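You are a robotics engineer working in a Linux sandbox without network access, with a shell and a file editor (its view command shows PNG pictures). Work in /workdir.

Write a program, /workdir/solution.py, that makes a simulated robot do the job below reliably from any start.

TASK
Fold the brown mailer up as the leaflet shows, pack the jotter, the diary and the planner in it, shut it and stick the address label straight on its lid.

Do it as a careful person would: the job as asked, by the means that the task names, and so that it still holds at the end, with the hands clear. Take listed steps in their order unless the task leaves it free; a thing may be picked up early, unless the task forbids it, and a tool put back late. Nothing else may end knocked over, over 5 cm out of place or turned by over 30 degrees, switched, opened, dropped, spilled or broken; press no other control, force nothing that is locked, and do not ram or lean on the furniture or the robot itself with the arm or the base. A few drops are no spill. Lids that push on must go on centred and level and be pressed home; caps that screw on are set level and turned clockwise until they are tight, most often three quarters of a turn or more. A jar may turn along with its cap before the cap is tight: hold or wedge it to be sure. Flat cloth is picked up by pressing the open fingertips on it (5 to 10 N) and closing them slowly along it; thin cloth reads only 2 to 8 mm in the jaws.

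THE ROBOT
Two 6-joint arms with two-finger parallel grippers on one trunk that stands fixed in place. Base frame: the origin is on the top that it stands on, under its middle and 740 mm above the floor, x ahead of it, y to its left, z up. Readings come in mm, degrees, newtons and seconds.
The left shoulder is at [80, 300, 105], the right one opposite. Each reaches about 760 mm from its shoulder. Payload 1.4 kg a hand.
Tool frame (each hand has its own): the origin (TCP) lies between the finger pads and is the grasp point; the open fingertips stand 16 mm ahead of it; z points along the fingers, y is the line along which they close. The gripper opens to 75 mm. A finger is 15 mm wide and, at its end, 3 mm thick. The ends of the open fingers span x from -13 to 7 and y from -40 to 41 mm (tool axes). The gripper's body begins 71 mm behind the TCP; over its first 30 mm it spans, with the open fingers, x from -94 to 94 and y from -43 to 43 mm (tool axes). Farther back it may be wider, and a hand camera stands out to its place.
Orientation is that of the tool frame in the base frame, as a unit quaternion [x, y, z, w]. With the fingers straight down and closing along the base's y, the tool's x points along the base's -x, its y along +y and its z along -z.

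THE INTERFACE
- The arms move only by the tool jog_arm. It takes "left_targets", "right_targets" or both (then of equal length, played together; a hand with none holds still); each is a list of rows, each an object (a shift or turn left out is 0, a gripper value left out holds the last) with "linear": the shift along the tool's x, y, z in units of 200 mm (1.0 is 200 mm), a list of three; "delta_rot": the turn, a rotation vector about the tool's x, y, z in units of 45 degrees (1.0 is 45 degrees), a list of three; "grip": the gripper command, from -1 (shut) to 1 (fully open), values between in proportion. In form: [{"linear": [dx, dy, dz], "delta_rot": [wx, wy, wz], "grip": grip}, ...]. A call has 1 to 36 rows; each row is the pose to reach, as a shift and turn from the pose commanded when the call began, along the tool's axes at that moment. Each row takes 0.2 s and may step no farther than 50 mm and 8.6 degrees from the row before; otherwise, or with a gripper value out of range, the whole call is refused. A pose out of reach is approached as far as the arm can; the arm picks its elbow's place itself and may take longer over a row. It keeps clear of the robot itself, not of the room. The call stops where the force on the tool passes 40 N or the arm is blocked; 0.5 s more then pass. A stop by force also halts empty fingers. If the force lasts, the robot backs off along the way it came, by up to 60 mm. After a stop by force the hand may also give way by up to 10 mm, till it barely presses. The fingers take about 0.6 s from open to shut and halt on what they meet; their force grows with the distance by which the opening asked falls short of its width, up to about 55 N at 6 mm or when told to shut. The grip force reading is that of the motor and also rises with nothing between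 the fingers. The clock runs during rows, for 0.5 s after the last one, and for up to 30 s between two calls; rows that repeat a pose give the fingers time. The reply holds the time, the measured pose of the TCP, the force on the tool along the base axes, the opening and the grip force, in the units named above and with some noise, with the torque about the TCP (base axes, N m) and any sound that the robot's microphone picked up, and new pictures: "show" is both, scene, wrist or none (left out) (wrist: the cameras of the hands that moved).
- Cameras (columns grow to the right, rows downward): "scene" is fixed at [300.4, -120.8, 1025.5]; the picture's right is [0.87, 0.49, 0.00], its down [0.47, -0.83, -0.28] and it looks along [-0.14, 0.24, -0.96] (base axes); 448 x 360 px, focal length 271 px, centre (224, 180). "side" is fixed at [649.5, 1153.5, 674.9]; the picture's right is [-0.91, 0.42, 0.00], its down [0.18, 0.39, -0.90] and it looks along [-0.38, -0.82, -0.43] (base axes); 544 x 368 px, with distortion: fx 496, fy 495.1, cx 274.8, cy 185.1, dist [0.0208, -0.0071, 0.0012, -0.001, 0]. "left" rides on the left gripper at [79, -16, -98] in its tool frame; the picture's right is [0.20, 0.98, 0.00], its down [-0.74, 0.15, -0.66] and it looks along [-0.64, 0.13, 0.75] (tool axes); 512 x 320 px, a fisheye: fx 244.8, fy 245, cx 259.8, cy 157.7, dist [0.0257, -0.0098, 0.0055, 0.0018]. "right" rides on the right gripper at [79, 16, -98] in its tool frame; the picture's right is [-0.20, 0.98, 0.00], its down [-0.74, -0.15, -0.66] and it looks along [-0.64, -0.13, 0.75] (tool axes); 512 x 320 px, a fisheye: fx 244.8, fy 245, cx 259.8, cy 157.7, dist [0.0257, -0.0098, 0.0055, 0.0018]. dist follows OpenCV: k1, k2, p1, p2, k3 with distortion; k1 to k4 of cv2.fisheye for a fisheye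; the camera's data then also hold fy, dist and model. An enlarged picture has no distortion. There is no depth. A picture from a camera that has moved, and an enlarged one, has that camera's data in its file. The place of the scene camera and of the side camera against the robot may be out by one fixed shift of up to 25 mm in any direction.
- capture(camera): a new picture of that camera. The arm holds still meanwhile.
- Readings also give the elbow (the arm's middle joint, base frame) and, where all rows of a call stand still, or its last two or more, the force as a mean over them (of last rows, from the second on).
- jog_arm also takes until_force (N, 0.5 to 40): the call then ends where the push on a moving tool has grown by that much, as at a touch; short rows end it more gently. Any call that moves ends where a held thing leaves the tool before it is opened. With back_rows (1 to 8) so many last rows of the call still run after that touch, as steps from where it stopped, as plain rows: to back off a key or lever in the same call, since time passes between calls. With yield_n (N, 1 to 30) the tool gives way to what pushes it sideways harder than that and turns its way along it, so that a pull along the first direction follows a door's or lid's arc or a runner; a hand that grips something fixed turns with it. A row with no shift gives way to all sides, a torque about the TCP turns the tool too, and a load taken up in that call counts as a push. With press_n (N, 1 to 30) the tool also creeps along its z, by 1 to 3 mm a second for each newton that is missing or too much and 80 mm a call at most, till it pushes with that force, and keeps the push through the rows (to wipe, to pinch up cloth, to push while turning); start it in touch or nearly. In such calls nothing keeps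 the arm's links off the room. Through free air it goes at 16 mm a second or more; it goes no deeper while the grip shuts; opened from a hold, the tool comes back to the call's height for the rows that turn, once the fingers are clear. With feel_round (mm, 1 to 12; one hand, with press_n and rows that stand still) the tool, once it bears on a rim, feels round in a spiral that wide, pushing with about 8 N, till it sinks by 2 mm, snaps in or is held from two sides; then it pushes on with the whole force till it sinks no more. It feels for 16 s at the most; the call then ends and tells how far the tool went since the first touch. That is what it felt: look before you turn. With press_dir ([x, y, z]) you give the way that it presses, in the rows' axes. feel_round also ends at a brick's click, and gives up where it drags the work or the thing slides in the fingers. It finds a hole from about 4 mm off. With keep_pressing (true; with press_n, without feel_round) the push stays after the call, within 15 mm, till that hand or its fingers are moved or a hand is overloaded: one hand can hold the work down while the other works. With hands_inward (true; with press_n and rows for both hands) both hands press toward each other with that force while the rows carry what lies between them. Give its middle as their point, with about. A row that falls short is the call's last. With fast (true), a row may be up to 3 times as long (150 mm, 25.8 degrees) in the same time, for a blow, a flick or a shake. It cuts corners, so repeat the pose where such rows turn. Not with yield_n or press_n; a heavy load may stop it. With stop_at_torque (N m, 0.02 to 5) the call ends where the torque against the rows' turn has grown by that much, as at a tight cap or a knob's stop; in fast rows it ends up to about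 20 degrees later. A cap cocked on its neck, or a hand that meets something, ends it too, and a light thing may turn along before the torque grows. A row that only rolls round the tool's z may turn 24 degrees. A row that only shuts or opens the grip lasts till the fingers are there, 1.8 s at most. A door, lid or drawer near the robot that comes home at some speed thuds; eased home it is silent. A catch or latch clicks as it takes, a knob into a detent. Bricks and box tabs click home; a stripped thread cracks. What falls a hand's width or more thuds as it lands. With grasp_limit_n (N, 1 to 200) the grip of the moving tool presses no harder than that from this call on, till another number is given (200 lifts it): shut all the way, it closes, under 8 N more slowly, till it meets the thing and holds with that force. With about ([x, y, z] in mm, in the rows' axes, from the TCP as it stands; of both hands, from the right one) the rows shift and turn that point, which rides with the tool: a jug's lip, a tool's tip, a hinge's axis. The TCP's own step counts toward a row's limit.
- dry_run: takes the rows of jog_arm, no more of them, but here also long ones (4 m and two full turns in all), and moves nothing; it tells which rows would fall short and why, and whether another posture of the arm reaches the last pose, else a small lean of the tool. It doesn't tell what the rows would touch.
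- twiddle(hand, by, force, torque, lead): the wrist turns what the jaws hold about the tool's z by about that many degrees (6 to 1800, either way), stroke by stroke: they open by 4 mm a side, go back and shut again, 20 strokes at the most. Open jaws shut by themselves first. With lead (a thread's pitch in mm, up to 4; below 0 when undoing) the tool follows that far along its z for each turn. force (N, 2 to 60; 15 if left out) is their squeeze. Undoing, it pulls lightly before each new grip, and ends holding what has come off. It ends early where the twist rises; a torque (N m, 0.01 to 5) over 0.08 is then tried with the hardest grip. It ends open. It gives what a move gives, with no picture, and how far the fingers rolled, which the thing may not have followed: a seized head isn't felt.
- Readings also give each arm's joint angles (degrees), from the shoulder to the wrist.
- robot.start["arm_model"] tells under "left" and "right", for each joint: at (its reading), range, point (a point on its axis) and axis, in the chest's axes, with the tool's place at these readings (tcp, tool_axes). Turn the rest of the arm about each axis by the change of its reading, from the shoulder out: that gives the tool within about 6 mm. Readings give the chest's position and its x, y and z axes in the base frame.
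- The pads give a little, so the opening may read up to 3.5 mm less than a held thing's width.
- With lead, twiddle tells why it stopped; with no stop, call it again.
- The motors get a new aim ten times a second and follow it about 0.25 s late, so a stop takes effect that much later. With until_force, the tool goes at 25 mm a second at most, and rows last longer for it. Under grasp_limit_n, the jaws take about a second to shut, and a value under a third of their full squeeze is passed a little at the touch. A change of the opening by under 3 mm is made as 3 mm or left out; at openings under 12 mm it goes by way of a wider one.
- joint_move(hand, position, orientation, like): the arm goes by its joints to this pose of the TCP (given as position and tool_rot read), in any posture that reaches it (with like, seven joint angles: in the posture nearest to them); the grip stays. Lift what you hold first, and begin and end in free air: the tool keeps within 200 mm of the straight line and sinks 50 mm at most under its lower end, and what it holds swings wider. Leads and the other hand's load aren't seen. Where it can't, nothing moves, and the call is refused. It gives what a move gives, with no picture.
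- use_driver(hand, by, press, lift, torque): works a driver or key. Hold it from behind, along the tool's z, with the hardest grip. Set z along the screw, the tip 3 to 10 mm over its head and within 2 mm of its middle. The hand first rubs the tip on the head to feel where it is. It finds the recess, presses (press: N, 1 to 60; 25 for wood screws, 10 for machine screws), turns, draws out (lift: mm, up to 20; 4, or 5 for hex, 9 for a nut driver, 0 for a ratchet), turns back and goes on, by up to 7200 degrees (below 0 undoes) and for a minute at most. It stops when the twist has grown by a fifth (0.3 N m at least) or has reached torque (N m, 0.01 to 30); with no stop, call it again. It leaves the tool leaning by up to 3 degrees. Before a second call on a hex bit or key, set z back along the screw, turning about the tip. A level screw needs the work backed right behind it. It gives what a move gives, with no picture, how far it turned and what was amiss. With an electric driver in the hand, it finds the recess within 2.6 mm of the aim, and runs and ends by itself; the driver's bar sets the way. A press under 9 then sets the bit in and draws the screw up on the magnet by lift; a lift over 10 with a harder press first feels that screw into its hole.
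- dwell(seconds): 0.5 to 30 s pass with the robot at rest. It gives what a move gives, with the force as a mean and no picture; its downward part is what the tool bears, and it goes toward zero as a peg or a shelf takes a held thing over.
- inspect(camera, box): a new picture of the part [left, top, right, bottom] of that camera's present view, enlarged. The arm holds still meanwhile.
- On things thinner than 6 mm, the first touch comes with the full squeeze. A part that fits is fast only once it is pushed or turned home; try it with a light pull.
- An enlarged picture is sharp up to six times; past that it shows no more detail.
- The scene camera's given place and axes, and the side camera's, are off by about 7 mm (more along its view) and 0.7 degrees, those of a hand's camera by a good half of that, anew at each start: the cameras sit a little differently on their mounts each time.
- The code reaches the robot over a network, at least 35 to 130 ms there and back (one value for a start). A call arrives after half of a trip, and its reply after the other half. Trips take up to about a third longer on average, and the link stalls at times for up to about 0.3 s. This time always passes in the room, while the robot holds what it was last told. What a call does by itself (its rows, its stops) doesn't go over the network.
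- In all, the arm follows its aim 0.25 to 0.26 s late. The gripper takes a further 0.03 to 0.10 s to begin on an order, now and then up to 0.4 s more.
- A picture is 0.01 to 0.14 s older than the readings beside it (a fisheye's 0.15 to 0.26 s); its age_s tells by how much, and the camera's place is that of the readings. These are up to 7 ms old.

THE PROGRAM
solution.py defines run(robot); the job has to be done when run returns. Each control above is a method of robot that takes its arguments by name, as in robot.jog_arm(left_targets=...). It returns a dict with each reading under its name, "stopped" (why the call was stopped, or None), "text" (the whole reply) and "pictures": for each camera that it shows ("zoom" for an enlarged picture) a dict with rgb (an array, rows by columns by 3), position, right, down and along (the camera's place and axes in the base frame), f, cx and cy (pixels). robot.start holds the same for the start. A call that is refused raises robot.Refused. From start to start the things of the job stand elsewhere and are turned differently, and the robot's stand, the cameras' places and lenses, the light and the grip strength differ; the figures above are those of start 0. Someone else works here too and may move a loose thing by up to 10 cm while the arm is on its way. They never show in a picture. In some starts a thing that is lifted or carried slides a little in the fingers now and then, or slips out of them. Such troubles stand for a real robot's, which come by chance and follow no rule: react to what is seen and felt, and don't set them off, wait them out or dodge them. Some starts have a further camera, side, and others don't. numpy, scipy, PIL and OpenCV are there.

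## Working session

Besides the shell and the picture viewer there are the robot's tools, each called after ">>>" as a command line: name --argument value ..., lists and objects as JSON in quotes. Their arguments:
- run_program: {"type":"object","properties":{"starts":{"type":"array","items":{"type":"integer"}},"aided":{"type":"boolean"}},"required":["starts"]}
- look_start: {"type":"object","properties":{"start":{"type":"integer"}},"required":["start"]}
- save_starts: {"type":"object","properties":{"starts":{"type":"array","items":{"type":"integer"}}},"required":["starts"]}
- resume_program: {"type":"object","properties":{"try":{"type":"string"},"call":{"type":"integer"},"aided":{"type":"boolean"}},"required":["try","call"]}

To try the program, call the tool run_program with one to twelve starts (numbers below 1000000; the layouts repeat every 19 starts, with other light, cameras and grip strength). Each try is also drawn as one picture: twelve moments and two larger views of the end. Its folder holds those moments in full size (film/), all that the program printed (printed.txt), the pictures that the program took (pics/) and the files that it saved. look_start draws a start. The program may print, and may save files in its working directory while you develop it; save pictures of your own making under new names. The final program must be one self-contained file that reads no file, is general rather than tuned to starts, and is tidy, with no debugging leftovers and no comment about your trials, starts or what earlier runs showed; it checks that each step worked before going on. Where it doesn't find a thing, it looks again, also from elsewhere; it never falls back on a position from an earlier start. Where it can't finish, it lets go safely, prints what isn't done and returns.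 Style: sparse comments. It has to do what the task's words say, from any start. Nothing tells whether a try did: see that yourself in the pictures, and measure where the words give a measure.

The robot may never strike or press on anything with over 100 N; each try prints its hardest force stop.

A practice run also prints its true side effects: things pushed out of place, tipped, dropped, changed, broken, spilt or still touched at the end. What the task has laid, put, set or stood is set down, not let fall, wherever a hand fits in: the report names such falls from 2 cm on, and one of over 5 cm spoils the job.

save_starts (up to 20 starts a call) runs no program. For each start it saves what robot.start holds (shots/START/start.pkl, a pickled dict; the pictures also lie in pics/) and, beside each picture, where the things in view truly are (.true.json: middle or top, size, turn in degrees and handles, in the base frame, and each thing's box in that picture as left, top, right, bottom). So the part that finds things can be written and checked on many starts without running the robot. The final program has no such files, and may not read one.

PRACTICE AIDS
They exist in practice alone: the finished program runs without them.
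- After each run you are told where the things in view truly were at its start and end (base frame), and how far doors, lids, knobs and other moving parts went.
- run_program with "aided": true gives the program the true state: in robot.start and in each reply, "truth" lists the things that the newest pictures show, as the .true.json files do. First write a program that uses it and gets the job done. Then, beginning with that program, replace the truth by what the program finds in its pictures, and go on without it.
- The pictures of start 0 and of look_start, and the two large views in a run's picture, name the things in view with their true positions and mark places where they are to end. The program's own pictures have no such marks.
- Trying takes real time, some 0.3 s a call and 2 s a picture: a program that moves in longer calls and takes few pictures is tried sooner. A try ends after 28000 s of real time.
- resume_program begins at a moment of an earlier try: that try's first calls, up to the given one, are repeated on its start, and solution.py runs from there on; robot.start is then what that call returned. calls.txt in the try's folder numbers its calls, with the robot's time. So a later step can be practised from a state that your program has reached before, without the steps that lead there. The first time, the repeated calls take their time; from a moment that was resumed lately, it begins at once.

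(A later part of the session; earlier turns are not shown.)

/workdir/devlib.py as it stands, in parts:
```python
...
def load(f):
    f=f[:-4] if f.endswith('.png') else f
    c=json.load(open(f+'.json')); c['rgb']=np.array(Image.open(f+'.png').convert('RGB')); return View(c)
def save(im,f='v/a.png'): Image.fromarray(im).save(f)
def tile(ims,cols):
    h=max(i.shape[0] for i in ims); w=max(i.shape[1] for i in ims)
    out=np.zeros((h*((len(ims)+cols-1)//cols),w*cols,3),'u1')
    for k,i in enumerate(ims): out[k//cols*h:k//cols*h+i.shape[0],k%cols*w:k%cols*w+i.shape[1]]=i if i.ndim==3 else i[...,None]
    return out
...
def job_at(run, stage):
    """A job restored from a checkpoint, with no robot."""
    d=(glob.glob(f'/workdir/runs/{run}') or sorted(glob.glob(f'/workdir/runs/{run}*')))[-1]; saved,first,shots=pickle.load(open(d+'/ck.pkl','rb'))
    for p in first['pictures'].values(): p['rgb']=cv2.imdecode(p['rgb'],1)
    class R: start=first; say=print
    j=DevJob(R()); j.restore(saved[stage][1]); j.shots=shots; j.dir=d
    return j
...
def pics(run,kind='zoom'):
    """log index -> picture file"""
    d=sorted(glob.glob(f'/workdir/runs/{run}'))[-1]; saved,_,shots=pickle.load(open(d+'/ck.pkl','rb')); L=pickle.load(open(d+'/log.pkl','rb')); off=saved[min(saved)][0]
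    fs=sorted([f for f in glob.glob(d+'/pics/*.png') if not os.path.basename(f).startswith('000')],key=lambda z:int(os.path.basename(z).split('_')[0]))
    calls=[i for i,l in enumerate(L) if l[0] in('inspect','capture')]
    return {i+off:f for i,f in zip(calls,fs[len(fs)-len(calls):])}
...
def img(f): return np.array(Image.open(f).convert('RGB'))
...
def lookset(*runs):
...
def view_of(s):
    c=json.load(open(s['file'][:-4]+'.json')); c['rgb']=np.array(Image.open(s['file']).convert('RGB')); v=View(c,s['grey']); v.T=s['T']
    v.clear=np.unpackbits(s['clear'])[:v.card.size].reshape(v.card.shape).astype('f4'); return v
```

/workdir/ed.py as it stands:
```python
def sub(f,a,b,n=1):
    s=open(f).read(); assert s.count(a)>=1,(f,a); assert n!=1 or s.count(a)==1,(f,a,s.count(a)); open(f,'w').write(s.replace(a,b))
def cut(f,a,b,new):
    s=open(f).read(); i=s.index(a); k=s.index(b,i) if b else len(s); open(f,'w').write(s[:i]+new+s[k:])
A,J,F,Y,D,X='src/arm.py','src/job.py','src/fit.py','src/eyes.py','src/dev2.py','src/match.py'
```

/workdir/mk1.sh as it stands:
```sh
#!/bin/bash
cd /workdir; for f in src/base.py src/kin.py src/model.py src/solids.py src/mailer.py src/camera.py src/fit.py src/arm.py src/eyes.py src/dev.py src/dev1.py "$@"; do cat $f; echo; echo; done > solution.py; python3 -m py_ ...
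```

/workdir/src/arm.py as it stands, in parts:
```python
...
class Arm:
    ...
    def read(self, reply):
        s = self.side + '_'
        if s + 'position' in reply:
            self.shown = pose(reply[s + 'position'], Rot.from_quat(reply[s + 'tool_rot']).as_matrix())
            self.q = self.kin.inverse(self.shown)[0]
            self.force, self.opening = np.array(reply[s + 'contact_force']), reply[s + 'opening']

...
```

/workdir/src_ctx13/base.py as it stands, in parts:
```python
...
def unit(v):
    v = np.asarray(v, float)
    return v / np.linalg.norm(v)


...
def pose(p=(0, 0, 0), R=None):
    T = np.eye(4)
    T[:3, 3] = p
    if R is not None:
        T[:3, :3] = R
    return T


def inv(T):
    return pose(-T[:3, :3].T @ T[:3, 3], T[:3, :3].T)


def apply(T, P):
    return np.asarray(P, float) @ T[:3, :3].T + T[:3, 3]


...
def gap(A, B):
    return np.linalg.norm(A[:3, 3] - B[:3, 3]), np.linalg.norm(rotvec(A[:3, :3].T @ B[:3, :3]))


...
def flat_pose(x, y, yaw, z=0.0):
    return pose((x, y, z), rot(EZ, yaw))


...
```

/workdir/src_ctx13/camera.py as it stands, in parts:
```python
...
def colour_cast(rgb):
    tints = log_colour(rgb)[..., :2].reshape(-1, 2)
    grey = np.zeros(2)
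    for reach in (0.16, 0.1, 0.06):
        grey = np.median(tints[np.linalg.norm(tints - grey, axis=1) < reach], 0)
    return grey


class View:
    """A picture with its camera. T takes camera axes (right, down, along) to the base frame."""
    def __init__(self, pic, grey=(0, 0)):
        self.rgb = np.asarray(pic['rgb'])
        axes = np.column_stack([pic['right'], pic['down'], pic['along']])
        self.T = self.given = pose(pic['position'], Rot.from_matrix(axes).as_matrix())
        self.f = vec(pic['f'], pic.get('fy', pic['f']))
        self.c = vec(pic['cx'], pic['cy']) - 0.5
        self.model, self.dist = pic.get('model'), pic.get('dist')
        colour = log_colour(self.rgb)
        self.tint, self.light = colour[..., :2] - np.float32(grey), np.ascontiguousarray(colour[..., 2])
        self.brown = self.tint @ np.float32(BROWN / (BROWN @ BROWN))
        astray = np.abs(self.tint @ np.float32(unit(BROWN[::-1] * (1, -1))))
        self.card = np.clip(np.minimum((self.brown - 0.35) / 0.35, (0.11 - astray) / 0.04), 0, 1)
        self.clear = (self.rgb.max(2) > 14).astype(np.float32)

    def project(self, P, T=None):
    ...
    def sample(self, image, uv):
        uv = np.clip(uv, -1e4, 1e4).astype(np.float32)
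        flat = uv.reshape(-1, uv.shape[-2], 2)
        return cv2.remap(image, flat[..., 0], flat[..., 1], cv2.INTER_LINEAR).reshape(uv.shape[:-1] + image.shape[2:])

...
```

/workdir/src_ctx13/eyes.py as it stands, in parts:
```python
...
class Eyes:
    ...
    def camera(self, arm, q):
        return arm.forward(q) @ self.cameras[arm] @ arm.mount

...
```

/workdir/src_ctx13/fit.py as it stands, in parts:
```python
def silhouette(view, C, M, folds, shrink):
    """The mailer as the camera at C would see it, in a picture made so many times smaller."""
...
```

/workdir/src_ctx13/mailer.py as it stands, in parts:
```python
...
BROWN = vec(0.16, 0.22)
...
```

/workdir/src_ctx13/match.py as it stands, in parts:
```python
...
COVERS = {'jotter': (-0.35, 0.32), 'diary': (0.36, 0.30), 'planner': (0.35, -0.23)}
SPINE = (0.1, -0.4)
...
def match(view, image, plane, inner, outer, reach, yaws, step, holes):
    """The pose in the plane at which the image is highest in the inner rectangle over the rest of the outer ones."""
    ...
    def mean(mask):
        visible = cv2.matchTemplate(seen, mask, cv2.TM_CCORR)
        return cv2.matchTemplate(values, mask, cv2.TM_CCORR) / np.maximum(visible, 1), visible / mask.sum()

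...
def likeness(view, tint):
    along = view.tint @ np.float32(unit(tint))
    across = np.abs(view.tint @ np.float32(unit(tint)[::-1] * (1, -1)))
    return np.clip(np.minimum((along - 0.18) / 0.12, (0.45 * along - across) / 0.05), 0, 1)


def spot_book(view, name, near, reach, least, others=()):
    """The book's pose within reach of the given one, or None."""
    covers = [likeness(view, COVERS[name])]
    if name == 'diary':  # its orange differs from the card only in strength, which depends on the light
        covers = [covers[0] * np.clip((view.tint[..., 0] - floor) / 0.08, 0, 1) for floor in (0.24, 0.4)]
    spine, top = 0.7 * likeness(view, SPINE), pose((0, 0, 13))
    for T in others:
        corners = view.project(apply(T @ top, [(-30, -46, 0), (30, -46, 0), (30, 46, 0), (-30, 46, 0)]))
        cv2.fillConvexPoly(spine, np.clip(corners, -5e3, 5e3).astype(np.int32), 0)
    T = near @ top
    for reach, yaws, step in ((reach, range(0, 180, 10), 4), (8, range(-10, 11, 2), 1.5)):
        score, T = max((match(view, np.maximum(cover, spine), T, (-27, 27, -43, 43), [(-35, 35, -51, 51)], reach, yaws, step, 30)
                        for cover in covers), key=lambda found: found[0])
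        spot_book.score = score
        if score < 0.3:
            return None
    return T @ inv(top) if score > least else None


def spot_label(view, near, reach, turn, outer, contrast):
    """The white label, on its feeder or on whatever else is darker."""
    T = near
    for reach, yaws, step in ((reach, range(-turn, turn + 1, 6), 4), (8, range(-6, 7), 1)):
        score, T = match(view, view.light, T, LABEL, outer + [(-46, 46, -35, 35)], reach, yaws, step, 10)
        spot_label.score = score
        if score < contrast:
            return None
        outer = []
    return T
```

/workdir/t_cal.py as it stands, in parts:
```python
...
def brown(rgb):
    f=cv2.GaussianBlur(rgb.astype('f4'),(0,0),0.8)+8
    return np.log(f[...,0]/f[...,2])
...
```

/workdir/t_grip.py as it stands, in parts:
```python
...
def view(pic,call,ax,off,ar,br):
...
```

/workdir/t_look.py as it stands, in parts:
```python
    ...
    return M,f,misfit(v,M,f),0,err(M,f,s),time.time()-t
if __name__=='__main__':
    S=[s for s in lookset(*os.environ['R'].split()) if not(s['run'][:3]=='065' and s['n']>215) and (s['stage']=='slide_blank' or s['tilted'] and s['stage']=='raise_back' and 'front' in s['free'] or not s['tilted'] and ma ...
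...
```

```bash
cd /workdir && cp -r src src_ctx14 && cat > t_x.py <<'E'
from devlib import *
S=lookset('079','080','081','083')
print(len(S))
pickle.dump(S,open('v/looks.pkl','wb'))
from collections import defaultdict
R=defaultdict(list)
for s in S:
    if not s['stage'].startswith(('raise','hold','fold_ear','right_back','roll')): continue
    v=view_of(s); m=silhouette(v,v.T,s['M'],s['folds'],1)
    inn=(cv2.erode(m,np.ones((7,7)))>.9)&(v.clear>.5); out=(cv2.dilate(m,np.ones((15,15)))<.1)&(cv2.dilate(m,np.ones((61,61)))>.1)&(v.clear>.5)
    R[s['run']].append((v.brown[inn][::20],v.brown[out][::20],v.light[inn][::20],v.light[out][::20]))
for r,l in R.items():
    a,b,c,d=(np.concatenate(x) for x in zip(*l))
    print(r.ljust(12),'card',np.round(np.percentile(a,[2,10,50,90])*100),'table',np.round(np.percentile(b,[10,50,90,98])*100),'light',np.round(np.exp(np.percentile(c,[10,50,90]))),np.round(np.exp(np.percentile(d,[10,50,90]))))
E
time python3 t_x.py
```

```text
1478
079_start10  card [ 87.  93.  99. 106.] table [-10.  -6.   3.   5.] light [ 78. 118. 149.] [103. 130. 147.]
079_start11  card [ 87.  94. 103. 127.] table [-12.  -6.  16.  30.] light [ 59.  87. 103.] [ 74.  89. 105.]
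079_start13  card [ 81.  92. 100. 110.] table [-10.  -5.   2.  13.] light [ 72. 108. 133.] [ 88. 115. 136.]
079_start14  card [ 87.  92.  99. 105.] table [-10.  -5.   1.   4.] light [ 67.  95. 115.] [ 86. 104. 117.]
079_start15  card [ 87.  93.  99. 107.] table [-10.  -7.   2.   4.] light [ 70. 115. 146.] [ 98. 127. 146.]
079_start16  card [ 84.  93. 100. 108.] table [-13.  -6.   3.   6.] light [ 83. 121. 143.] [102. 124. 150.]
079_start17  card [ 89.  94. 101. 114.] table [-10.  -3.  11.  68.] light [ 67.  98. 125.] [ 67. 105. 123.]
079_start2   card [ 83.  90.  96. 108.] table [-14.  -8.   5.  16.] light [ 69.  97. 113.] [ 79. 100. 115.]
079_start3   card [ 83.  88.  94. 101.] table [-17. -13.   0.   4.] light [ 90. 114. 129.] [ 95. 111. 129.]
079_start5   card [ 87.  93. 101. 110.] table [-10.  -4.   3.  26.] light [ 61.  89. 111.] [ 71.  98. 113.]
079_start6   card [78. 85. 92. 99.] table [-19.  -9.   2.   4.] light [ 88. 123. 141.] [106. 124. 143.]
079_start9   card [ 88.  94. 100. 107.] table [-9. -5.  3.  9.] light [ 60.  94. 115.] [ 79.  97. 115.]
080_start19  card [ 87.  93. 100. 111.] table [-9. -4.  7. 26.] light [ 63.  91. 120.] [ 70.  99. 119.]
080_start20  card [ 82.  90. 101. 131.] table [-15.  -8.  25.  38.] light [ 76. 116. 143.] [ 96. 119. 149.]
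080_start22  card [ 87.  93.  99. 105.] table [-9. -6. -1.  2.] light [ 67.  96. 112.] [ 86. 101. 114.]
080_start23  card [ 83.  94. 100. 105.] table [-9. -6.  6. 19.] light [ 75. 113. 134.] [ 74. 114. 132.]
080_start25  card [ 85.  91.  97. 103.] table [-13. -10.   1.   4.] light [ 74. 100. 116.] [ 88. 104. 116.]
080_start26  card [ 85.  92.  99. 106.] table [-9. -7. -2.  1.] light [ 57.  88. 107.] [ 76.  96. 111.]
080_start27  card [ 85.  91.  99. 116.] table [-13.  -6.   7.  22.] light [ 66.  98. 114.] [ 73.  98. 115.]
080_start29  card [ 89.  94. 100. 105.] table [-9. -6.  2. 11.] light [ 82. 105. 118.] [ 87. 103. 119.]
080_start30  card [ 86.  92.  98. 106.] table [-12.  -6.   0.   3.] light [ 59.  87. 110.] [ 81.  96. 114.]
080_start31  card [ 73.  84.  96. 105.] table [-16.  -4.   3.   5.] light [ 71.  97. 124.] [ 89. 112. 128.]
080_start33  card [ 88.  94.  99. 105.] table [-9. -7.  1.  4.] light [ 78. 114. 135.] [ 99. 119. 138.]
080_start37  card [ 85.  91.  98. 105.] table [-11.  -7.   4.  11.] light [ 79. 119. 143.] [ 96. 121. 145.]
081_start38  card [ 82.  90.  98. 108.] table [-12.  -4.  13.  27.] light [ 61.  86. 105.] [ 66.  90. 107.]
081_start40  card [ 83.  92.  99. 107.] table [-19.  -8.   4.  13.] light [58. 83. 98.] [ 63.  86. 102.]
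081_start41  card [ 81.  93.  99. 105.] table [-10.  -7.   2.   6.] light [ 75. 112. 131.] [ 98. 117. 130.]
081_start43  card [ 86.  93. 100. 111.] table [-9. -4.  2.  9.] light [ 66.  96. 121.] [ 78. 107. 123.]
081_start45  card [ 80.  87.  95. 117.] table [-17. -11.   9.  24.] light [ 60.  92. 114.] [ 82. 102. 123.]
081_start46  card [ 88.  94. 101. 114.] table [-9. -3. 11. 63.] light [ 70. 101. 130.] [ 68. 108. 130.]
081_start48  card [ 85.  90.  97. 105.] table [-12.  -7.   5.  43.] light [ 66.  97. 116.] [ 64.  98. 114.]
081_start50  card [ 87.  93.  99. 106.] table [-10.  -8.   1.   8.] light [ 78. 118. 146.] [101. 126. 150.]
081_start51  card [ 86.  92. 100. 110.] table [-10.  -5.   1.  10.] light [ 71. 101. 127.] [ 82. 112. 129.]
081_start52  card [ 83.  90.  96. 102.] table [-13. -10.  -0.   3.] light [ 77. 108. 135.] [ 92. 116. 135.]
081_start56  card [ 90.  94. 100. 107.] table [-9. -3.  4.  7.] light [ 67.  92. 115.] [ 86. 100. 117.]
083_start57  card [ 88.  94. 108. 151.] table [-11.   2.  45.  55.] light [ 68. 100. 146.] [ 88. 102. 140.]
083_start61  card [ 89.  94. 100. 107.] table [-9. -6.  6.  8.] light [ 87. 120. 148.] [105. 125. 149.]
083_start63  card [ 80.  88.  96. 108.] table [-17. -11.  15.  23.] light [ 92. 127. 146.] [108. 129. 157.]
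083_start72  card [ 90.  96. 121. 166.] table [-14.   6.  41.  59.] light [ 72. 113. 166.] [ 88. 115. 163.]
real	0m14.021s
user	0m12.467s
sys	0m0.502s
```

```bash
cd /workdir && cat > t_x.py <<'E'
from devlib import *
S=pickle.load(open('v/looks.pkl','rb'))
ims=[]
for r in ('083_start72','083_start57','080_start20','083_start63'):
    L=[s for s in S if s['run']==r]
    for s in (L[3],[s for s in L if s['stage'].startswith('pack')][-1]):
        v=view_of(s); h=260; f=lambda im:cv2.resize(im,(int(h*im.shape[1]/im.shape[0]),h),interpolation=cv2.INTER_AREA)
        ims+= [f(v.rgb), f(cv2.applyColorMap(np.uint8(np.clip(v.brown/1.6+.1,0,1)*255),cv2.COLORMAP_TURBO)[...,::-1].copy())]
save(tile(ims,4))
E
python3 t_x.py; ls shots | wc -l
```

```text
38
```

View /workdir/v/a.png

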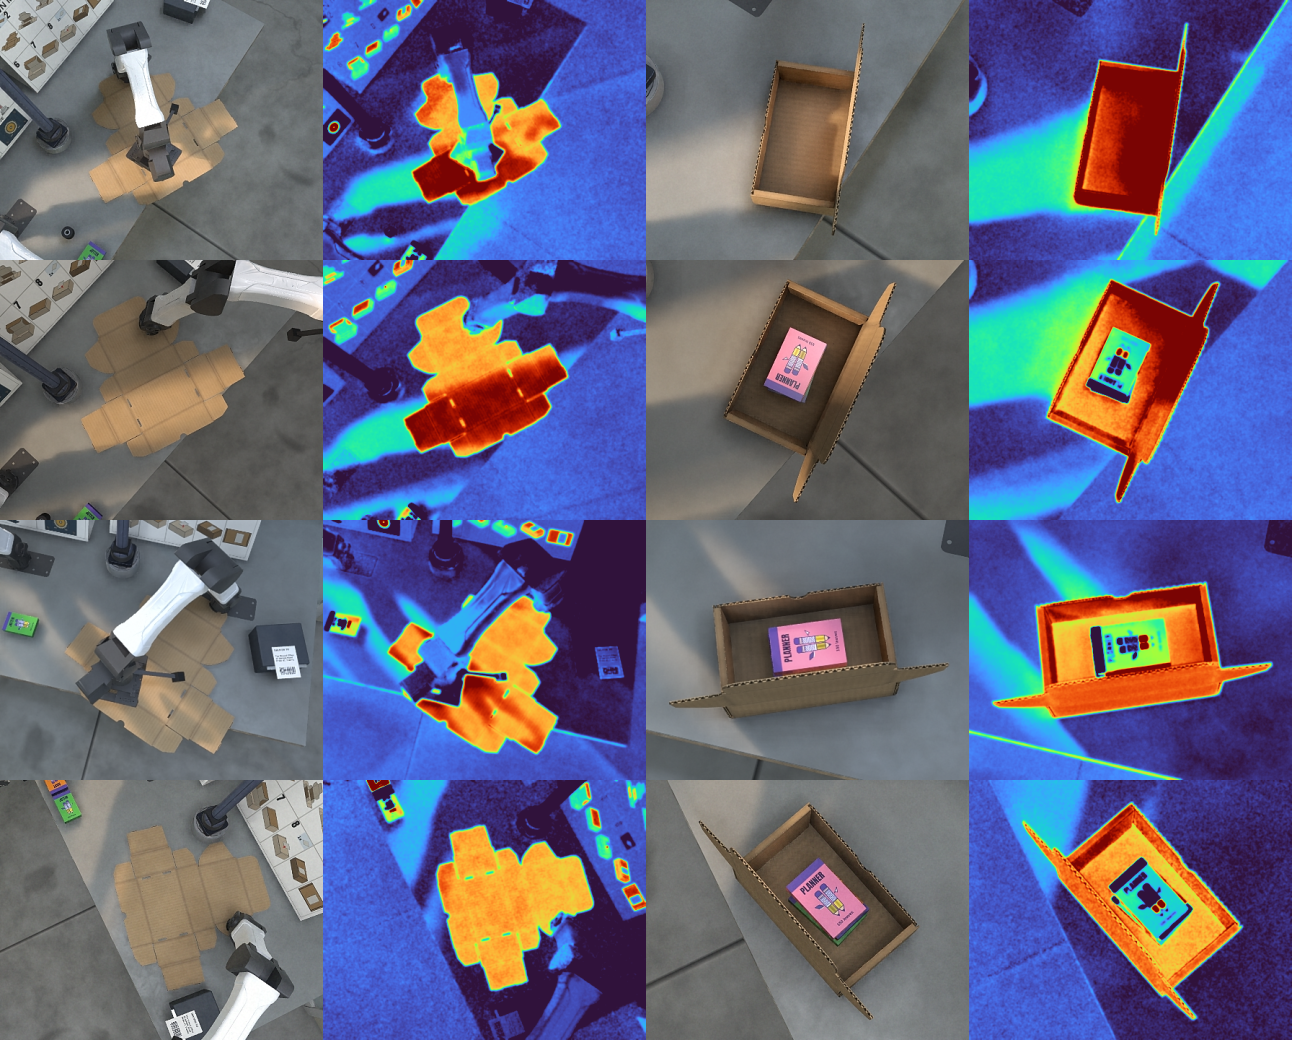

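```bash
cd /workdir && for k in find view sight packed; do echo "== $k"; for b in jotter diary planner; do echo -n "$b: "; cat runs/079*/log.txt runs/08[013]*/log.txt | grep "# $k $b" | awk '{for(i=1;i<=NF;i++) if($i=="'$b'") printf "%.2f\n",$(i+1)}' | sort -n | tr '\n' ' ' | sed 's/0\./\./g' | cut -c1-260; echo; done; done; grep "# packed" runs/083*/log.txt | cut -c6-120 | head -30
```

```text
== find
jotter: .00 .12 .59 .60 .61 .62 .62 .63 .63 .63 .63 .63 .64 .64 .65 .65 .65 .65 .65 .65 .66 .66 .66 .66 .66 .67 .67 .67 .67 .68 .68 .69 .69 .69 .69 .69 .69 .69 .69 .70 .71 .71 .71 .71 .71 .72 .72 .72 .72 .72 .73 .73 .73 .73 .73 .73 .74 .74 .74 .74 .75 .75 .76 

diary: .09 .35 .41 .48 .51 .62 .68 .70 .70 .71 .72 .73 .75 .75 .76 .77 .77 .78 .79 .79 .80 .80 .80 .81 .81 .81 .81 .82 .82 .83 .83 .83 .83 .84 .84 .84 .84 .84 .84 .85 .85 .85 .85 .85 .85 .86 .86 .86 .86 .87 

planner: .03 .17 .20 .54 .54 .54 .55 .58 .58 .59 .60 .61 .61 .62 .62 .63 .63 .63 .63 .64 .65 .65 .65 .65 .65 .66 .66 .67 .67 .68 .68 .68 .68 .68 .69 .69 .69 .69 .69 .70 .70 .71 .71 .71 .73 .73 .74 .74 .75 

== view
jotter: 
diary: 
planner: .55 .58 .61 .63 .64 .64 .65 .65 .65 .65 .65 .65 .65 .65 .65 .65 .65 .66 .66 .66 .66 .66 .67 .67 .68 .70 .70 .73 .75 .80 

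== sight
jotter: .61 .75 .75 .76 .77 .77 .77 .77 .78 .78 .78 .78 .78 .78 .78 .78 .79 .79 .79 .79 .79 .79 .79 .79 .79 .80 .80 .80 .80 .80 .80 .80 .80 .80 .80 .80 .80 .81 .81 .81 .81 .81 .81 .81 .81 .81 .81 .81 .81 .81 .81 .81 .81 .81 .81 .81 .81 .81 .81 .82 .82 .82 .82 .82 .82 

diary: .31 .41 .51 .54 .58 .67 .69 .70 .70 .74 .76 .76 .77 .77 .78 .78 .78 .78 .79 .80 .80 .80 .81 .81 .81 .81 .81 .82 .82 .82 .82 .82 .82 .83 .83 .83 .84 .84 .84 .84 .84 .84 .84 .85 .85 .85 .85 .85 .85 .85 .85 .86 .86 .86 .86 .86 .86 .86 .86 .86 .86 .86 .86 .86 .86 

planner: .73 .73 .74 .75 .76 .76 .76 .77 .77 .77 .77 .77 .78 .78 .78 .78 .78 .79 .79 .79 .79 .80 .80 .80 .80 .80 .80 .81 .81 .81 .81 .81 .81 .81 .81 .81 .81 .81 .81 .82 .82 .82 .82 .82 .82 .82 .82 .82 .82 .83 .83 .83 .83 .83 .83 .83 .83 .83 .83 .83 .83 .84 .84 .84 .84 

== packed
jotter: .00 .00 .00 .00 .00 .00 .00 .00 .00 .00 .00 .00 .00 .00 .00 .00 .00 .00 .37 .64 .79 .79 .80 .80 .81 .82 .83 .83 .83 .84 .85 .85 .85 .86 .86 .87 .87 .87 .87 .87 .87 .87 .87 .87 .87 .88 .88 .88 .88 .88 .89 .89 .90 

diary: .01 .29 .42 .48 .52 .58 .59 .60 .63 .65 .65 .66 .69 .73 .74 .75 .76 .76 .77 .77 .77 .78 .78 .78 .78 .78 .79 .79 .80 .82 .83 .83 .84 .85 .87 .87 

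planner: .67 .71 .72 .72 .73 .73 .73 .75 .75 .76 .77 .77 .77 .78 .78 .78 .78 .78 .78 .80 .80 .80 .81 .81 .81 .82 .82 .82 .83 .83 .84 .84 .85 .87 

083_start57/log.txt:[316] # packed jotter 0.8973198 (-2,1,-0) 6 t0,0
083_start57/log.txt:[332] # packed diary 0.42380053 False
083_start57/log.txt:[348] # packed planner 0.8652966 (2,-1,0) -2 t0,0
083_start61/log.txt:[309] # packed jotter 0.8719239 (0,0,0) 0 t0,0
083_start61/log.txt:[328] # packed diary 0.75795263 (2,-13,0) -2 t0,0
083_start61/log.txt:[347] # packed planner 0.8155159 (2,-4,0) 0 t0,0
083_start63/log.txt:[333] # packed jotter 0.8716881 (-1,-6,0) 6 t0,0
083_start63/log.txt:[351] # packed diary 0.7834866 (2,9,0) 4 t0,0
083_start63/log.txt:[369] # packed planner 0.8347785 (0,0,0) 2 t0,0
083_start72/log.txt:[305] # packed jotter 0.0 False
083_start72/log.txt:[322] # packed jotter 0.0 False
083_start72/log.txt:[341] # packed jotter 0.0 False
083_start72/log.txt:[360] # packed jotter 0.0 False
083_start72/log.txt:[373] # packed jotter 0.0 False
083_start72/log.txt:[392] # packed jotter 0.0 False
083_start72/log.txt:[421] # packed jotter 0.0 False
083_start72/log.txt:[435] # packed jotter 0.0 False
083_start72/log.txt:[453] # packed jotter 0.0 False
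083_start72/log.txt:[472] # packed jotter 0.0 False
083_start72/log.txt:[490] # packed jotter 0.0 False
083_start72/log.txt:[508] # packed jotter 0.0 False
083_start72/log.txt:[539] # packed jotter 0.0 False
083_start72/log.txt:[558] # packed jotter 0.0 False
083_start72/log.txt:[576] # packed jotter 0.0 False
083_start72/log.txt:[594] # packed jotter 0.0 False
083_start72/log.txt:[612] # packed jotter 0.0 False
083_start72/log.txt:[631] # packed jotter 0.0 False
```

>>> save_starts --starts '[119,120,121,122,123,124,125,126,127,128,129,130,131,132,133,134,135,136,137,138]'

```text
shots/119: start.pkl, pics/000_scene.true.json, pics/000_right.true.json, pics/000_left.true.json, pics/000_side.true.json
shots/120: start.pkl, pics/000_scene.true.json, pics/000_right.true.json, pics/000_left.true.json, pics/000_side.true.json
shots/121: start.pkl, pics/000_scene.true.json, pics/000_right.true.json, pics/000_left.true.json, pics/000_side.true.json
shots/122: start.pkl, pics/000_scene.true.json, pics/000_right.true.json, pics/000_left.true.json, pics/000_side.true.json
shots/123: start.pkl, pics/000_scene.true.json, pics/000_right.true.json, pics/000_left.true.json, pics/000_side.true.json
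shots/124: start.pkl, pics/000_scene.true.json, pics/000_right.true.json, pics/000_left.true.json, pics/000_side.true.json
shots/125: start.pkl, pics/000_scene.true.json, pics/000_right.true.json, pics/000_left.true.json, pics/000_side.true.json
shots/126: start.pkl, pics/000_scene.true.json, pics/000_right.true.json, pics/000_left.true.json, pics/000_side.true.json
shots/127: start.pkl, pics/000_scene.true.json, pics/000_right.true.json, pics/000_left.true.json, pics/000_side.true.json
shots/128: start.pkl, pics/000_scene.true.json, pics/000_right.true.json, pics/000_left.true.json, pics/000_side.true.json
shots/129: start.pkl, pics/000_scene.true.json, pics/000_right.true.json, pics/000_left.true.json, pics/000_side.true.json
shots/130: start.pkl, pics/000_scene.true.json, pics/000_right.true.json, pics/000_left.true.json, pics/000_side.true.json
shots/131: start.pkl, pics/000_scene.true.json, pics/000_right.true.json, pics/000_left.true.json, pics/000_side.true.json
shots/132: start.pkl, pics/000_scene.true.json, pics/000_right.true.json, pics/000_left.true.json, pics/000_side.true.json
shots/133: start.pkl, pics/000_scene.true.json, pics/000_right.true.json, pics/000_left.true.json, pics/000_side.true.json
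shots/134: start.pkl, pics/000_scene.true.json, pics/000_right.true.json, pics/000_left.true.json, pics/000_side.true.json
shots/135: start.pkl, pics/000_scene.true.json, pics/000_right.true.json, pics/000_left.true.json, pics/000_side.true.json
shots/136: start.pkl, pics/000_scene.true.json, pics/000_right.true.json, pics/000_left.true.json, pics/000_side.true.json
shots/137: start.pkl, pics/000_scene.true.json, pics/000_right.true.json, pics/000_left.true.json, pics/000_side.true.json
shots/138: start.pkl, pics/000_scene.true.json, pics/000_right.true.json, pics/000_left.true.json, pics/000_side.true.json
```

```bash
cd /workdir && cat > bookset.py <<'E'
from devlib import *
import re
def bookset(*runs):
    out=[]
    for run in runs:
      for d in sorted(glob.glob(f'/workdir/runs/{run}*')):
        if not os.path.exists(d+'/ck.pkl'): continue
        saved,first,shots=pickle.load(open(d+'/ck.pkl','rb')); L=pickle.load(open(d+'/log.pkl','rb')); off=saved[min(saved)][0]
        if off: continue
        P=pics(os.path.basename(d))
        grey={k:colour_cast(cv2.imdecode(p['rgb'],1)) for k,p in first['pictures'].items()}
        for line in open(d+'/log.txt'):
            m=re.match(r'\[(\d+)\] # (find|view|sight|packed) (\w+) ([-0-9.e]+)',line)
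            if not m: continue
            n=max(k for k in P if k<=int(m[1])); r=L[n][2]
            truth={t['name']:t for t in r.get('truth') or []}
            cam=L[n][1]['camera']
            out.append(dict(run=os.path.basename(d),n=n,kind=m[2],name=m[3],score=float(m[4]),file=P[n],grey=grey[cam],cam=cam,truth=truth,line=line))
    return out
def bview(b):
    c=json.load(open(b['file'][:-4]+'.json')); c['rgb']=np.array(Image.open(b['file']).convert('RGB')); return View(c,b['grey'])
if __name__=='__main__':
    B=bookset('079','080','081','083'); pickle.dump(B,open('v/books.pkl','wb')); print(len(B)); print(B[0]['truth'].get('jotter'),list(B[0]['truth']))
    D=sorted([b for b in B if b['name']=='diary'],key=lambda b:b['score'])[:24]
    ims=[]
    for b in D:
        im=cv2.resize(img(b['file']),(300,220),interpolation=cv2.INTER_AREA); cv2.putText(im,f"{b['run'][2:]} {b['n']} {b['kind']} {b['score']:.2f}",(3,14),0,.45,(255,255,0),1); ims.append(im)
    save(tile(ims,5))
E
python3 bookset.py
```

```text
599
{'name': 'jotter', 'centre': [268.0, -135.0, 8.0], 'size': [54.0, 85.0, 16.0], 'yaw': 68.0, 'tilt': 0, 'foot_top_z': [0.0, 16.0]} ['brown mailer', 'jotter', 'brown mailer inside', 'diary', 'planner', 'address label', 'label feeder', 'brown mailer right front ear', 'spare roller', 'brown mailer right inner wall', 'brown mailer right wall top', 'brown mailer right outer wall', 'spindle nut', 'bronze bush', 'steel collar', 'rubber roller']
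```

View /workdir/v/a.png

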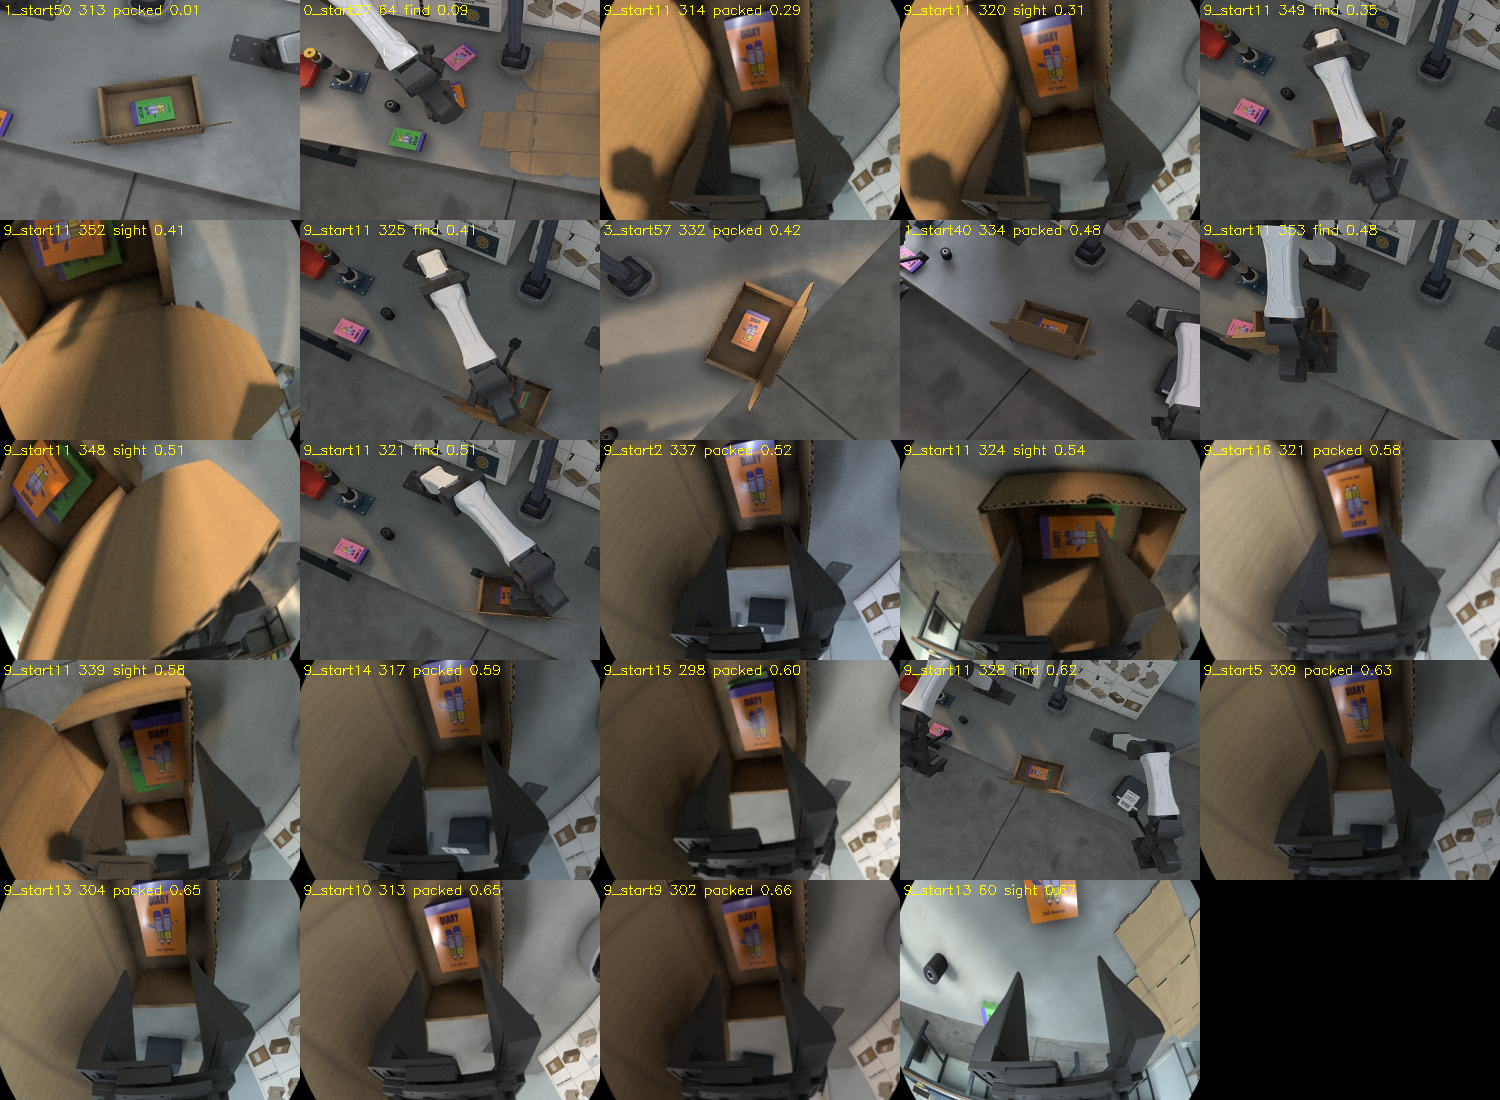

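```bash
cd /workdir && cat > t_x.py <<'E'
from bookset import *
B=pickle.load(open('v/books.pkl','rb'))
D=sorted([b for b in B if b['name']=='diary'],key=lambda b:b['score'])
D=[D[i] for i in (2,4,7,8,10,13,14,17)]+[b for b in D if b['kind']=='packed' and b['cam']=='scene'][4:8]
ims=[]
for b in D:
    v=bview(b); f=lambda im:cv2.resize(im,(260,200),interpolation=cv2.INTER_AREA)
    red=v.tint@np.float32(unit(BROWN[::-1]*(1,-1)))
    ims+=[f(v.rgb),f(cv2.applyColorMap(np.uint8(np.clip(red/0.4+.25,0,1)*255),cv2.COLORMAP_TURBO)[...,::-1].copy())]
save(tile(ims,6))
E
python3 t_x.py
```

```text
(no output)
```

View /workdir/v/a.png

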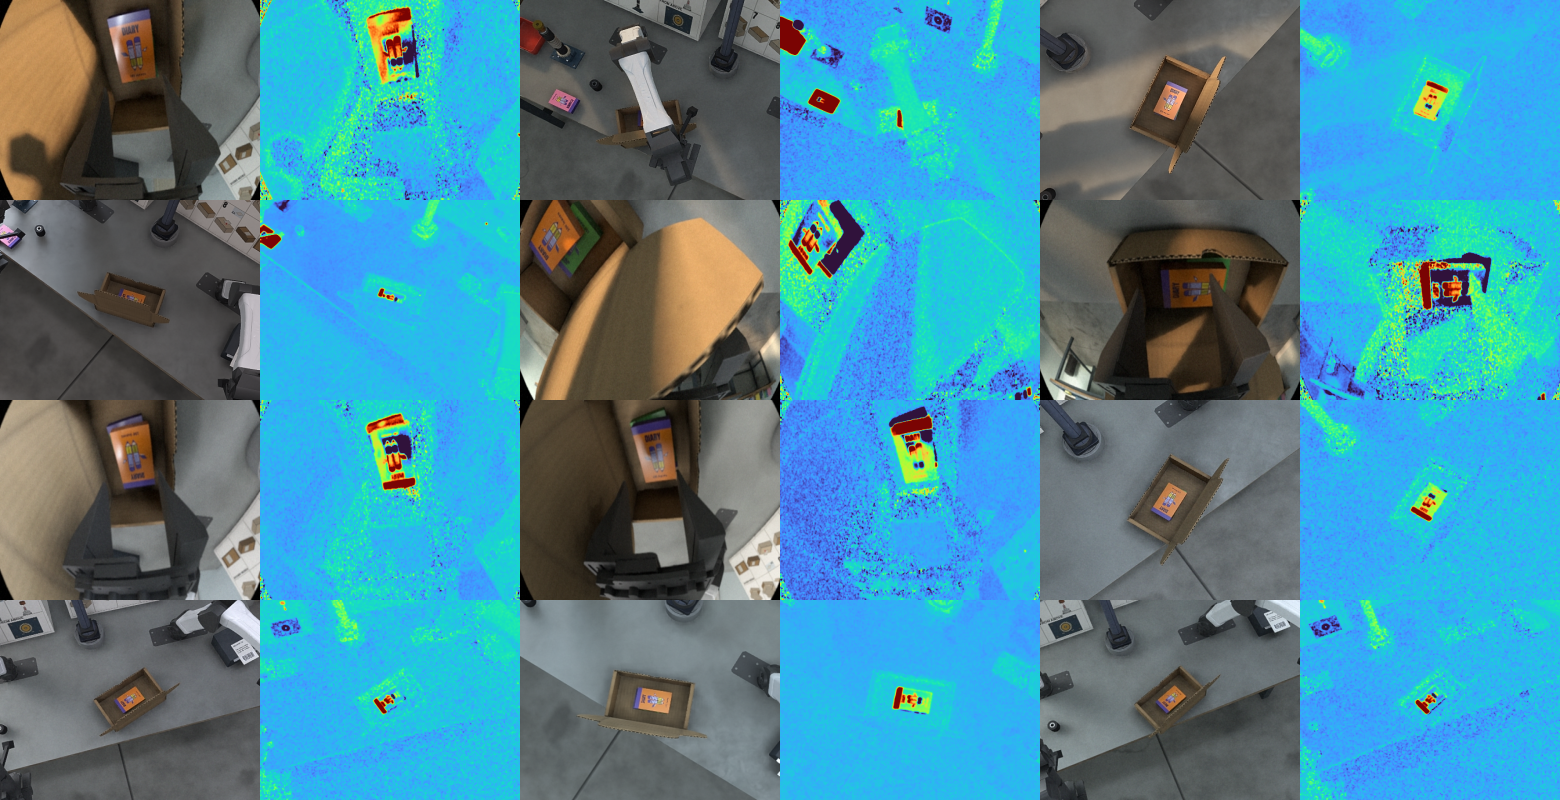

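```bash
cd /workdir && cat > t_x.py <<'E'
from bookset import *
from multiprocessing import Pool
B=pickle.load(open('v/books.pkl','rb'))
def spine_of(view,T):
    P=np.stack(np.broadcast_arrays(np.arange(-20.,21,4)[:,None],np.arange(-47.,47.1,1),13.),-1)
    uv=view.project(apply(T,P)); t=view.sample(view.tint,uv).mean(0)
    purple=t@unit(SPINE)
    l=view.sample(likeness(view,SPINE)*view.clear,uv).mean(0)
    ends=np.abs(P[0,:,1])>30
    return l[ends].max(), purple[ends].max()
def one(b):
    t=b['truth'].get(b['name'])
    if not t or b['score']<.35: return None
    v=bview(b); near=flat_pose(*t['centre'][:2],t['yaw'],t['centre'][2]-8)
    T=spot_book(v,b['name'],near,30,0.3)
    if T is None: return None
    return b['kind'],b['name'],b['run'],b['n'],spot_book.score,*spine_of(v,T)
if __name__=='__main__':
    R=[r for r in Pool(8).map(one,B) if r]
    for k in ('find','view','sight','packed'):
        for n in COVERS:
            a=np.array([r[4:] for r in R if r[:2]==(k,n)])
            if len(a): print(k,n,len(a),np.round(np.sort(a[:,1])[:8]*100),np.round(np.sort(a[:,2])[:8]*100),np.round(np.median(a,0)*100))
E
nproc; time python3 t_x.py
```

```text
2
find jotter 61 [39. 80. 85. 85. 90. 90. 91. 91.] [25. 41. 45. 47. 47. 47. 47. 48.] [ 67. 100.  63.]
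find diary 47 [  0.  17. 100. 100. 100. 100. 100. 100.] [-9.  4. 48. 51. 53. 56. 56. 56.] [ 81. 100.  65.]
find planner 46 [ 92.  93.  93. 100. 100. 100. 100. 100.] [41. 45. 54. 54. 58. 58. 61. 62.] [ 64. 100.  66.]
view planner 30 [ 0.  0.  0.  0.  3. 10. 28. 91.] [33. 34. 43. 45. 46. 48. 49. 60.] [56. 98. 63.]
sight jotter 100 [  0. 100. 100. 100. 100. 100. 100. 100.] [ 1. 59. 59. 61. 62. 64. 64. 65.] [ 80. 100.  77.]
sight diary 85 [ 0. 18. 42. 48. 67. 77. 82. 84.] [-13.   2.  23.  34.  37.  38.  40.  50.] [ 80. 100.  73.]
sight planner 98 [ 0.  0.  0. 17. 36. 70. 71. 72.] [33. 36. 40. 42. 44. 45. 46. 47.] [ 77. 100.  70.]
packed jotter 35 [ 41.  71.  86.  91. 100. 100. 100. 100.] [13. 32. 38. 40. 43. 43. 44. 47.] [ 84. 100.  58.]
packed diary 34 [ 51.  52.  57.  73.  85. 100. 100. 100.] [22. 22. 25. 29. 35. 37. 40. 40.] [ 79. 100.  60.]
packed planner 34 [ 84.  97.  98. 100. 100. 100. 100. 100.] [44. 46. 48. 50. 50. 53. 54. 56.] [ 77. 100.  63.]
real	0m21.576s
user	0m41.315s
sys	0m1.136s
```

```bash
cd /workdir && cat > e1.py <<'E'
from ed import *
sub('src/camera.py',"""        astray = np.abs(self.tint @ np.float32(unit(BROWN[::-1] * (1, -1))))
        self.card = np.clip(np.minimum((self.brown - 0.35) / 0.35, (0.11 - astray) / 0.04), 0, 1)
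""","""        self.red = self.tint @ np.float32(unit(BROWN[::-1] * (1, -1)))
        self.card = np.clip(np.minimum((self.brown - 0.58) / 0.22, (0.11 - np.abs(self.red)) / 0.04), 0, 1)
""")
cut(X,"def spot_book","def spot_label",'''def spot_book(view, name, near, reach, least, others=()):
    """The book's pose within reach of the given one, or None."""
    covers, purple, top = [likeness(view, COVERS[name])], likeness(view, SPINE), pose((0, 0, 13))
    if name == 'diary':  # its orange is stronger than the card's, by how much depends on the light; in glare it is redder
        covers = [covers[0] * np.clip(np.maximum((view.tint[..., 0] - floor) / 0.08, view.red / 0.04 - 1.5), 0, 1) for floor in (0.24, 0.4, 0.55)]
    spine = 0.7 * purple
    for T in others:
        corners = view.project(apply(T @ top, [(-30, -46, 0), (30, -46, 0), (30, 46, 0), (-30, 46, 0)]))
        cv2.fillConvexPoly(spine, np.clip(corners, -5e3, 5e3).astype(np.int32), 0)
    T = near @ top
    for reach, yaws, step in ((reach, range(0, 180, 10), 4), (8, range(-10, 11, 2), 1.5)):
        score, T = max((match(view, np.maximum(cover, spine), T, (-27, 27, -43, 43), [(-35, 35, -51, 51)], reach, yaws, step, 30)
                        for cover in covers), key=lambda found: found[0])
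        spot_book.score = score
        if score < 0.3:
            return None
    face = view.project(apply(T, [(x, y, 0) for x in range(-24, 25, 3) for y in range(-42, 43, 3)]))
    spot_book.purple = view.sample(purple, face).mean()
    return T @ inv(top) if score > least and (name != 'diary' or view.sample(purple, face).mean() > 0.03) else None


''')
E
python3 e1.py; cat > t_x.py <<'E'
from bookset import *
from multiprocessing import Pool
B=[b for b in pickle.load(open('v/books.pkl','rb')) if b['name']=='diary']
def one(b):
    t=b['truth'].get(b['name'])
    if not t: return None
    v=bview(b); near=flat_pose(*t['centre'][:2],t['yaw'],t['centre'][2]-8); spot_book.purple=-1
    T=spot_book(v,b['name'],near,60,0.3)
    return b['kind'],b['run'],b['n'],b['score'],spot_book.score,spot_book.purple,-1 if T is None else gap(T,near)[0]
if __name__=='__main__':
    R=[r for r in Pool(2).map(one,B) if r]
    for r in R:
        if r[4]<.66 or r[5]<.08 or r[4]<r[3]-.07 or r[6]>20: print(*r[:3],np.round(np.array(r[3:6])*100),round(r[6]))
    print(np.percentile([r[5]*100 for r in R],[5,10,50,90]))
E
time python3 t_x.py
```

```text
packed 079_start10 313 [65. 64. 16.] 10
find 079_start11 43 [70. 63. 12.] 26
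sight 079_start11 58 [81. 59.  7.] 21
sight 079_start11 302 [76. 50. 19.] 11
packed 079_start11 314 [  29.   24. -100.] -1
sight 079_start11 320 [  31.   20. -100.] -1
find 079_start11 321 [51. 50.  8.] 39
sight 079_start11 324 [54. 44.  0.] -1
find 079_start11 325 [  41.   20. -100.] -1
find 079_start11 328 [62. 70.  8.] 30
sight 079_start11 339 [58. 37.  2.] -1
sight 079_start11 348 [  51.   24. -100.] -1
find 079_start11 349 [  35.   24. -100.] -1
sight 079_start11 352 [  41.   18. -100.] -1
find 079_start11 353 [48. 55.  0.] -1
find 079_start13 44 [78. 79.  7.] 28
sight 079_start13 60 [67. 62.  1.] -1
find 079_start14 45 [68. 61. 11.] 18
sight 079_start14 71 [86. 66.  9.] 7
sight 079_start14 304 [87. 72.  9.] 6
packed 079_start14 317 [59. 52.  7.] 10
find 079_start15 40 [81. 77. 10.] 28
packed 079_start15 298 [60. 66. 16.] 8
packed 079_start16 321 [58. 48.  9.] 6
find 079_start17 43 [75. 72. 12.] 40
find 079_start2 44 [71. 60. 12.] 30
sight 079_start2 59 [87. 76. 18.] 2
packed 079_start2 337 [52. 37. 14.] 6
find 079_start3 44 [70. 62. 10.] 10
find 079_start5 42 [79. 79. 11.] 24
packed 079_start5 309 [63. 66. 15.] 10
find 079_start9 45 [75. 67. 11.] 12
sight 079_start9 292 [82. 71. 19.] 5
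packed 079_start9 302 [66. 58. 17.] 7
sight 080_start19 62 [86. 78. 16.] 7
packed 080_start19 323 [85. 76. 12.] 10
find 080_start20 44 [80. 70.  6.] 20
sight 080_start20 60 [87. 67. 10.] 8
sight 080_start20 305 [81. 69.  9.] 4
packed 080_start20 320 [82. 66. 12.] 17
find 080_start22 47 [86. 68. 12.] 14
sight 080_start22 64 [86. 70. 13.] 5
sight 080_start22 310 [81. 72.  5.] 12
find 080_start23 47 [80. 57. 11.] 14
find 080_start25 50 [86. 68. 12.] 12
sight 080_start26 70 [90. 73. 14.] 8
sight 080_start26 303 [82. 68. 23.] 6
find 080_start27 42 [85. 77. 10.] 29
find 080_start27 64 [ 9. 39.  6.] 36
find 080_start27 66 [81. 71.  6.] 29
sight 080_start27 70 [69. 65.  9.] 2
sight 080_start27 335 [84. 72. 15.] 12
packed 080_start27 352 [83. 68. 12.] 25
find 080_start29 44 [86. 76. 13.] 24
sight 080_start29 60 [88. 72. 13.] 6
find 080_start30 44 [86. 69. 14.] 30
sight 080_start30 61 [87. 70. 11.] 18
sight 080_start30 302 [78. 62. 13.] 8
packed 080_start30 316 [78. 84.  9.] 26
find 080_start31 43 [87. 65. 11.] 10
sight 080_start31 72 [88. 80. 16.] 6
packed 080_start31 309 [83. 71. 14.] 3
find 080_start33 45 [85. 68. 13.] 9
find 081_start38 43 [84. 75.  7.] 5
packed 081_start38 324 [87. 76. 12.] 7
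find 081_start40 46 [81. 63.  9.] 11
packed 081_start40 334 [48. 52.  6.] 16
find 081_start41 45 [83. 66. 11.] 20
sight 081_start41 319 [83. 74. 10.] 6
packed 081_start41 333 [80. 86. 16.] 23
find 081_start43 47 [84. 72.  6.] 17
find 081_start45 42 [81. 65.  7.] 20
find 081_start46 41 [84. 75.  9.] 40
sight 081_start46 58 [84. 70. 13.] 11
sight 081_start46 331 [82. 72. 11.] 2
packed 081_start46 345 [76. 77. 15.] 38
find 081_start47 44 [83. 76. 14.] 12
find 081_start47 103 [77. 76.  7.] 10
find 081_start48 43 [85. 68. 10.] 28
sight 081_start48 59 [87. 72. 13.] 4
sight 081_start48 306 [85. 75. 13.] 5
packed 081_start48 320 [87. 76. 13.] 34
find 081_start50 44 [82. 71.  8.] 25
sight 081_start50 72 [86. 78. 13.] 4
sight 081_start50 305 [82. 71. 20.] 7
packed 081_start50 313 [   1.   28. -100.] -1
find 081_start50 314 [83. 73. 17.] 22
packed 081_start50 329 [79. 84. 11.] 22
find 081_start51 44 [84. 78. 10.] 27
packed 081_start51 328 [75. 74. 14.] 31
find 081_start52 46 [83. 65. 13.] 31
packed 081_start52 321 [77. 81. 13.] 34
find 081_start56 43 [85. 74.  8.] 30
sight 081_start56 58 [86. 77. 16.] 17
packed 081_start56 314 [84. 86. 13.] 26
find 083_start57 46 [85. 77.  9.] 11
find 083_start61 43 [85. 61. 13.] 4
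sight 083_start61 59 [89. 78. 16.] 3
find 083_start63 42 [84. 78. 12.] 23
sight 083_start63 58 [85. 71.  9.] 9
sight 083_start63 337 [80. 58. 18.] 19
packed 083_start63 351 [78. 76. 13.] 21
find 083_start72 43 [77. 72.  4.] 26
[ 0.8  6.5 13.1 18.4]
real	0m14.178s
user	0m27.384s
sys	0m0.473s
```

```bash
cd /workdir && cat > t_x.py <<'E'
from bookset import *
import devlib
B=[b for b in pickle.load(open('v/books.pkl','rb')) if b['name']=='diary']
g=dict(devlib.__dict__); exec(open('src_ctx14/match.py').read(),g)
ims=[]
for b in B:
    if (b['run'],b['n']) not in (('083_start61',43),('080_start23',47),('083_start63',337),('080_start20',320)): continue
    t=b['truth']['diary']; v=bview(b); near=flat_pose(*t['centre'][:2],t['yaw'],t['centre'][2]-8)
    T=spot_book(v,'diary',near,60,.3); g['spot_book'](v,'diary',near,60,.3); print(b['score'],spot_book.score,g['spot_book'].score,b['grey'])
    u=v.project(T[:3,3]).astype(int); c=lambda im:cv2.resize(im[max(0,u[1]-70):u[1]+70,max(0,u[0]-70):u[0]+70],(280,280))
    l=likeness(v,COVERS['diary'])
    ims+=[c(v.rgb),c(np.uint8(255*l)),c(np.uint8(255*l*np.clip((v.tint[...,0]-.24)/.08,0,1))),c(np.uint8(255*likeness(v,SPINE)))]
save(tile(ims,4))
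E
time python3 t_x.py
```

```text
0.8215681 0.6633669 0.8947631 [-0.1 -0. ]
0.7999357 0.56945527 0.7713643 [-0.  0.]
0.8462238 0.60790604 0.77375793 [-0.1 -0. ]
0.8021325 0.5836581 0.6216961 [-0.  0.]
real	0m1.618s
user	0m1.790s
sys	0m0.032s
```

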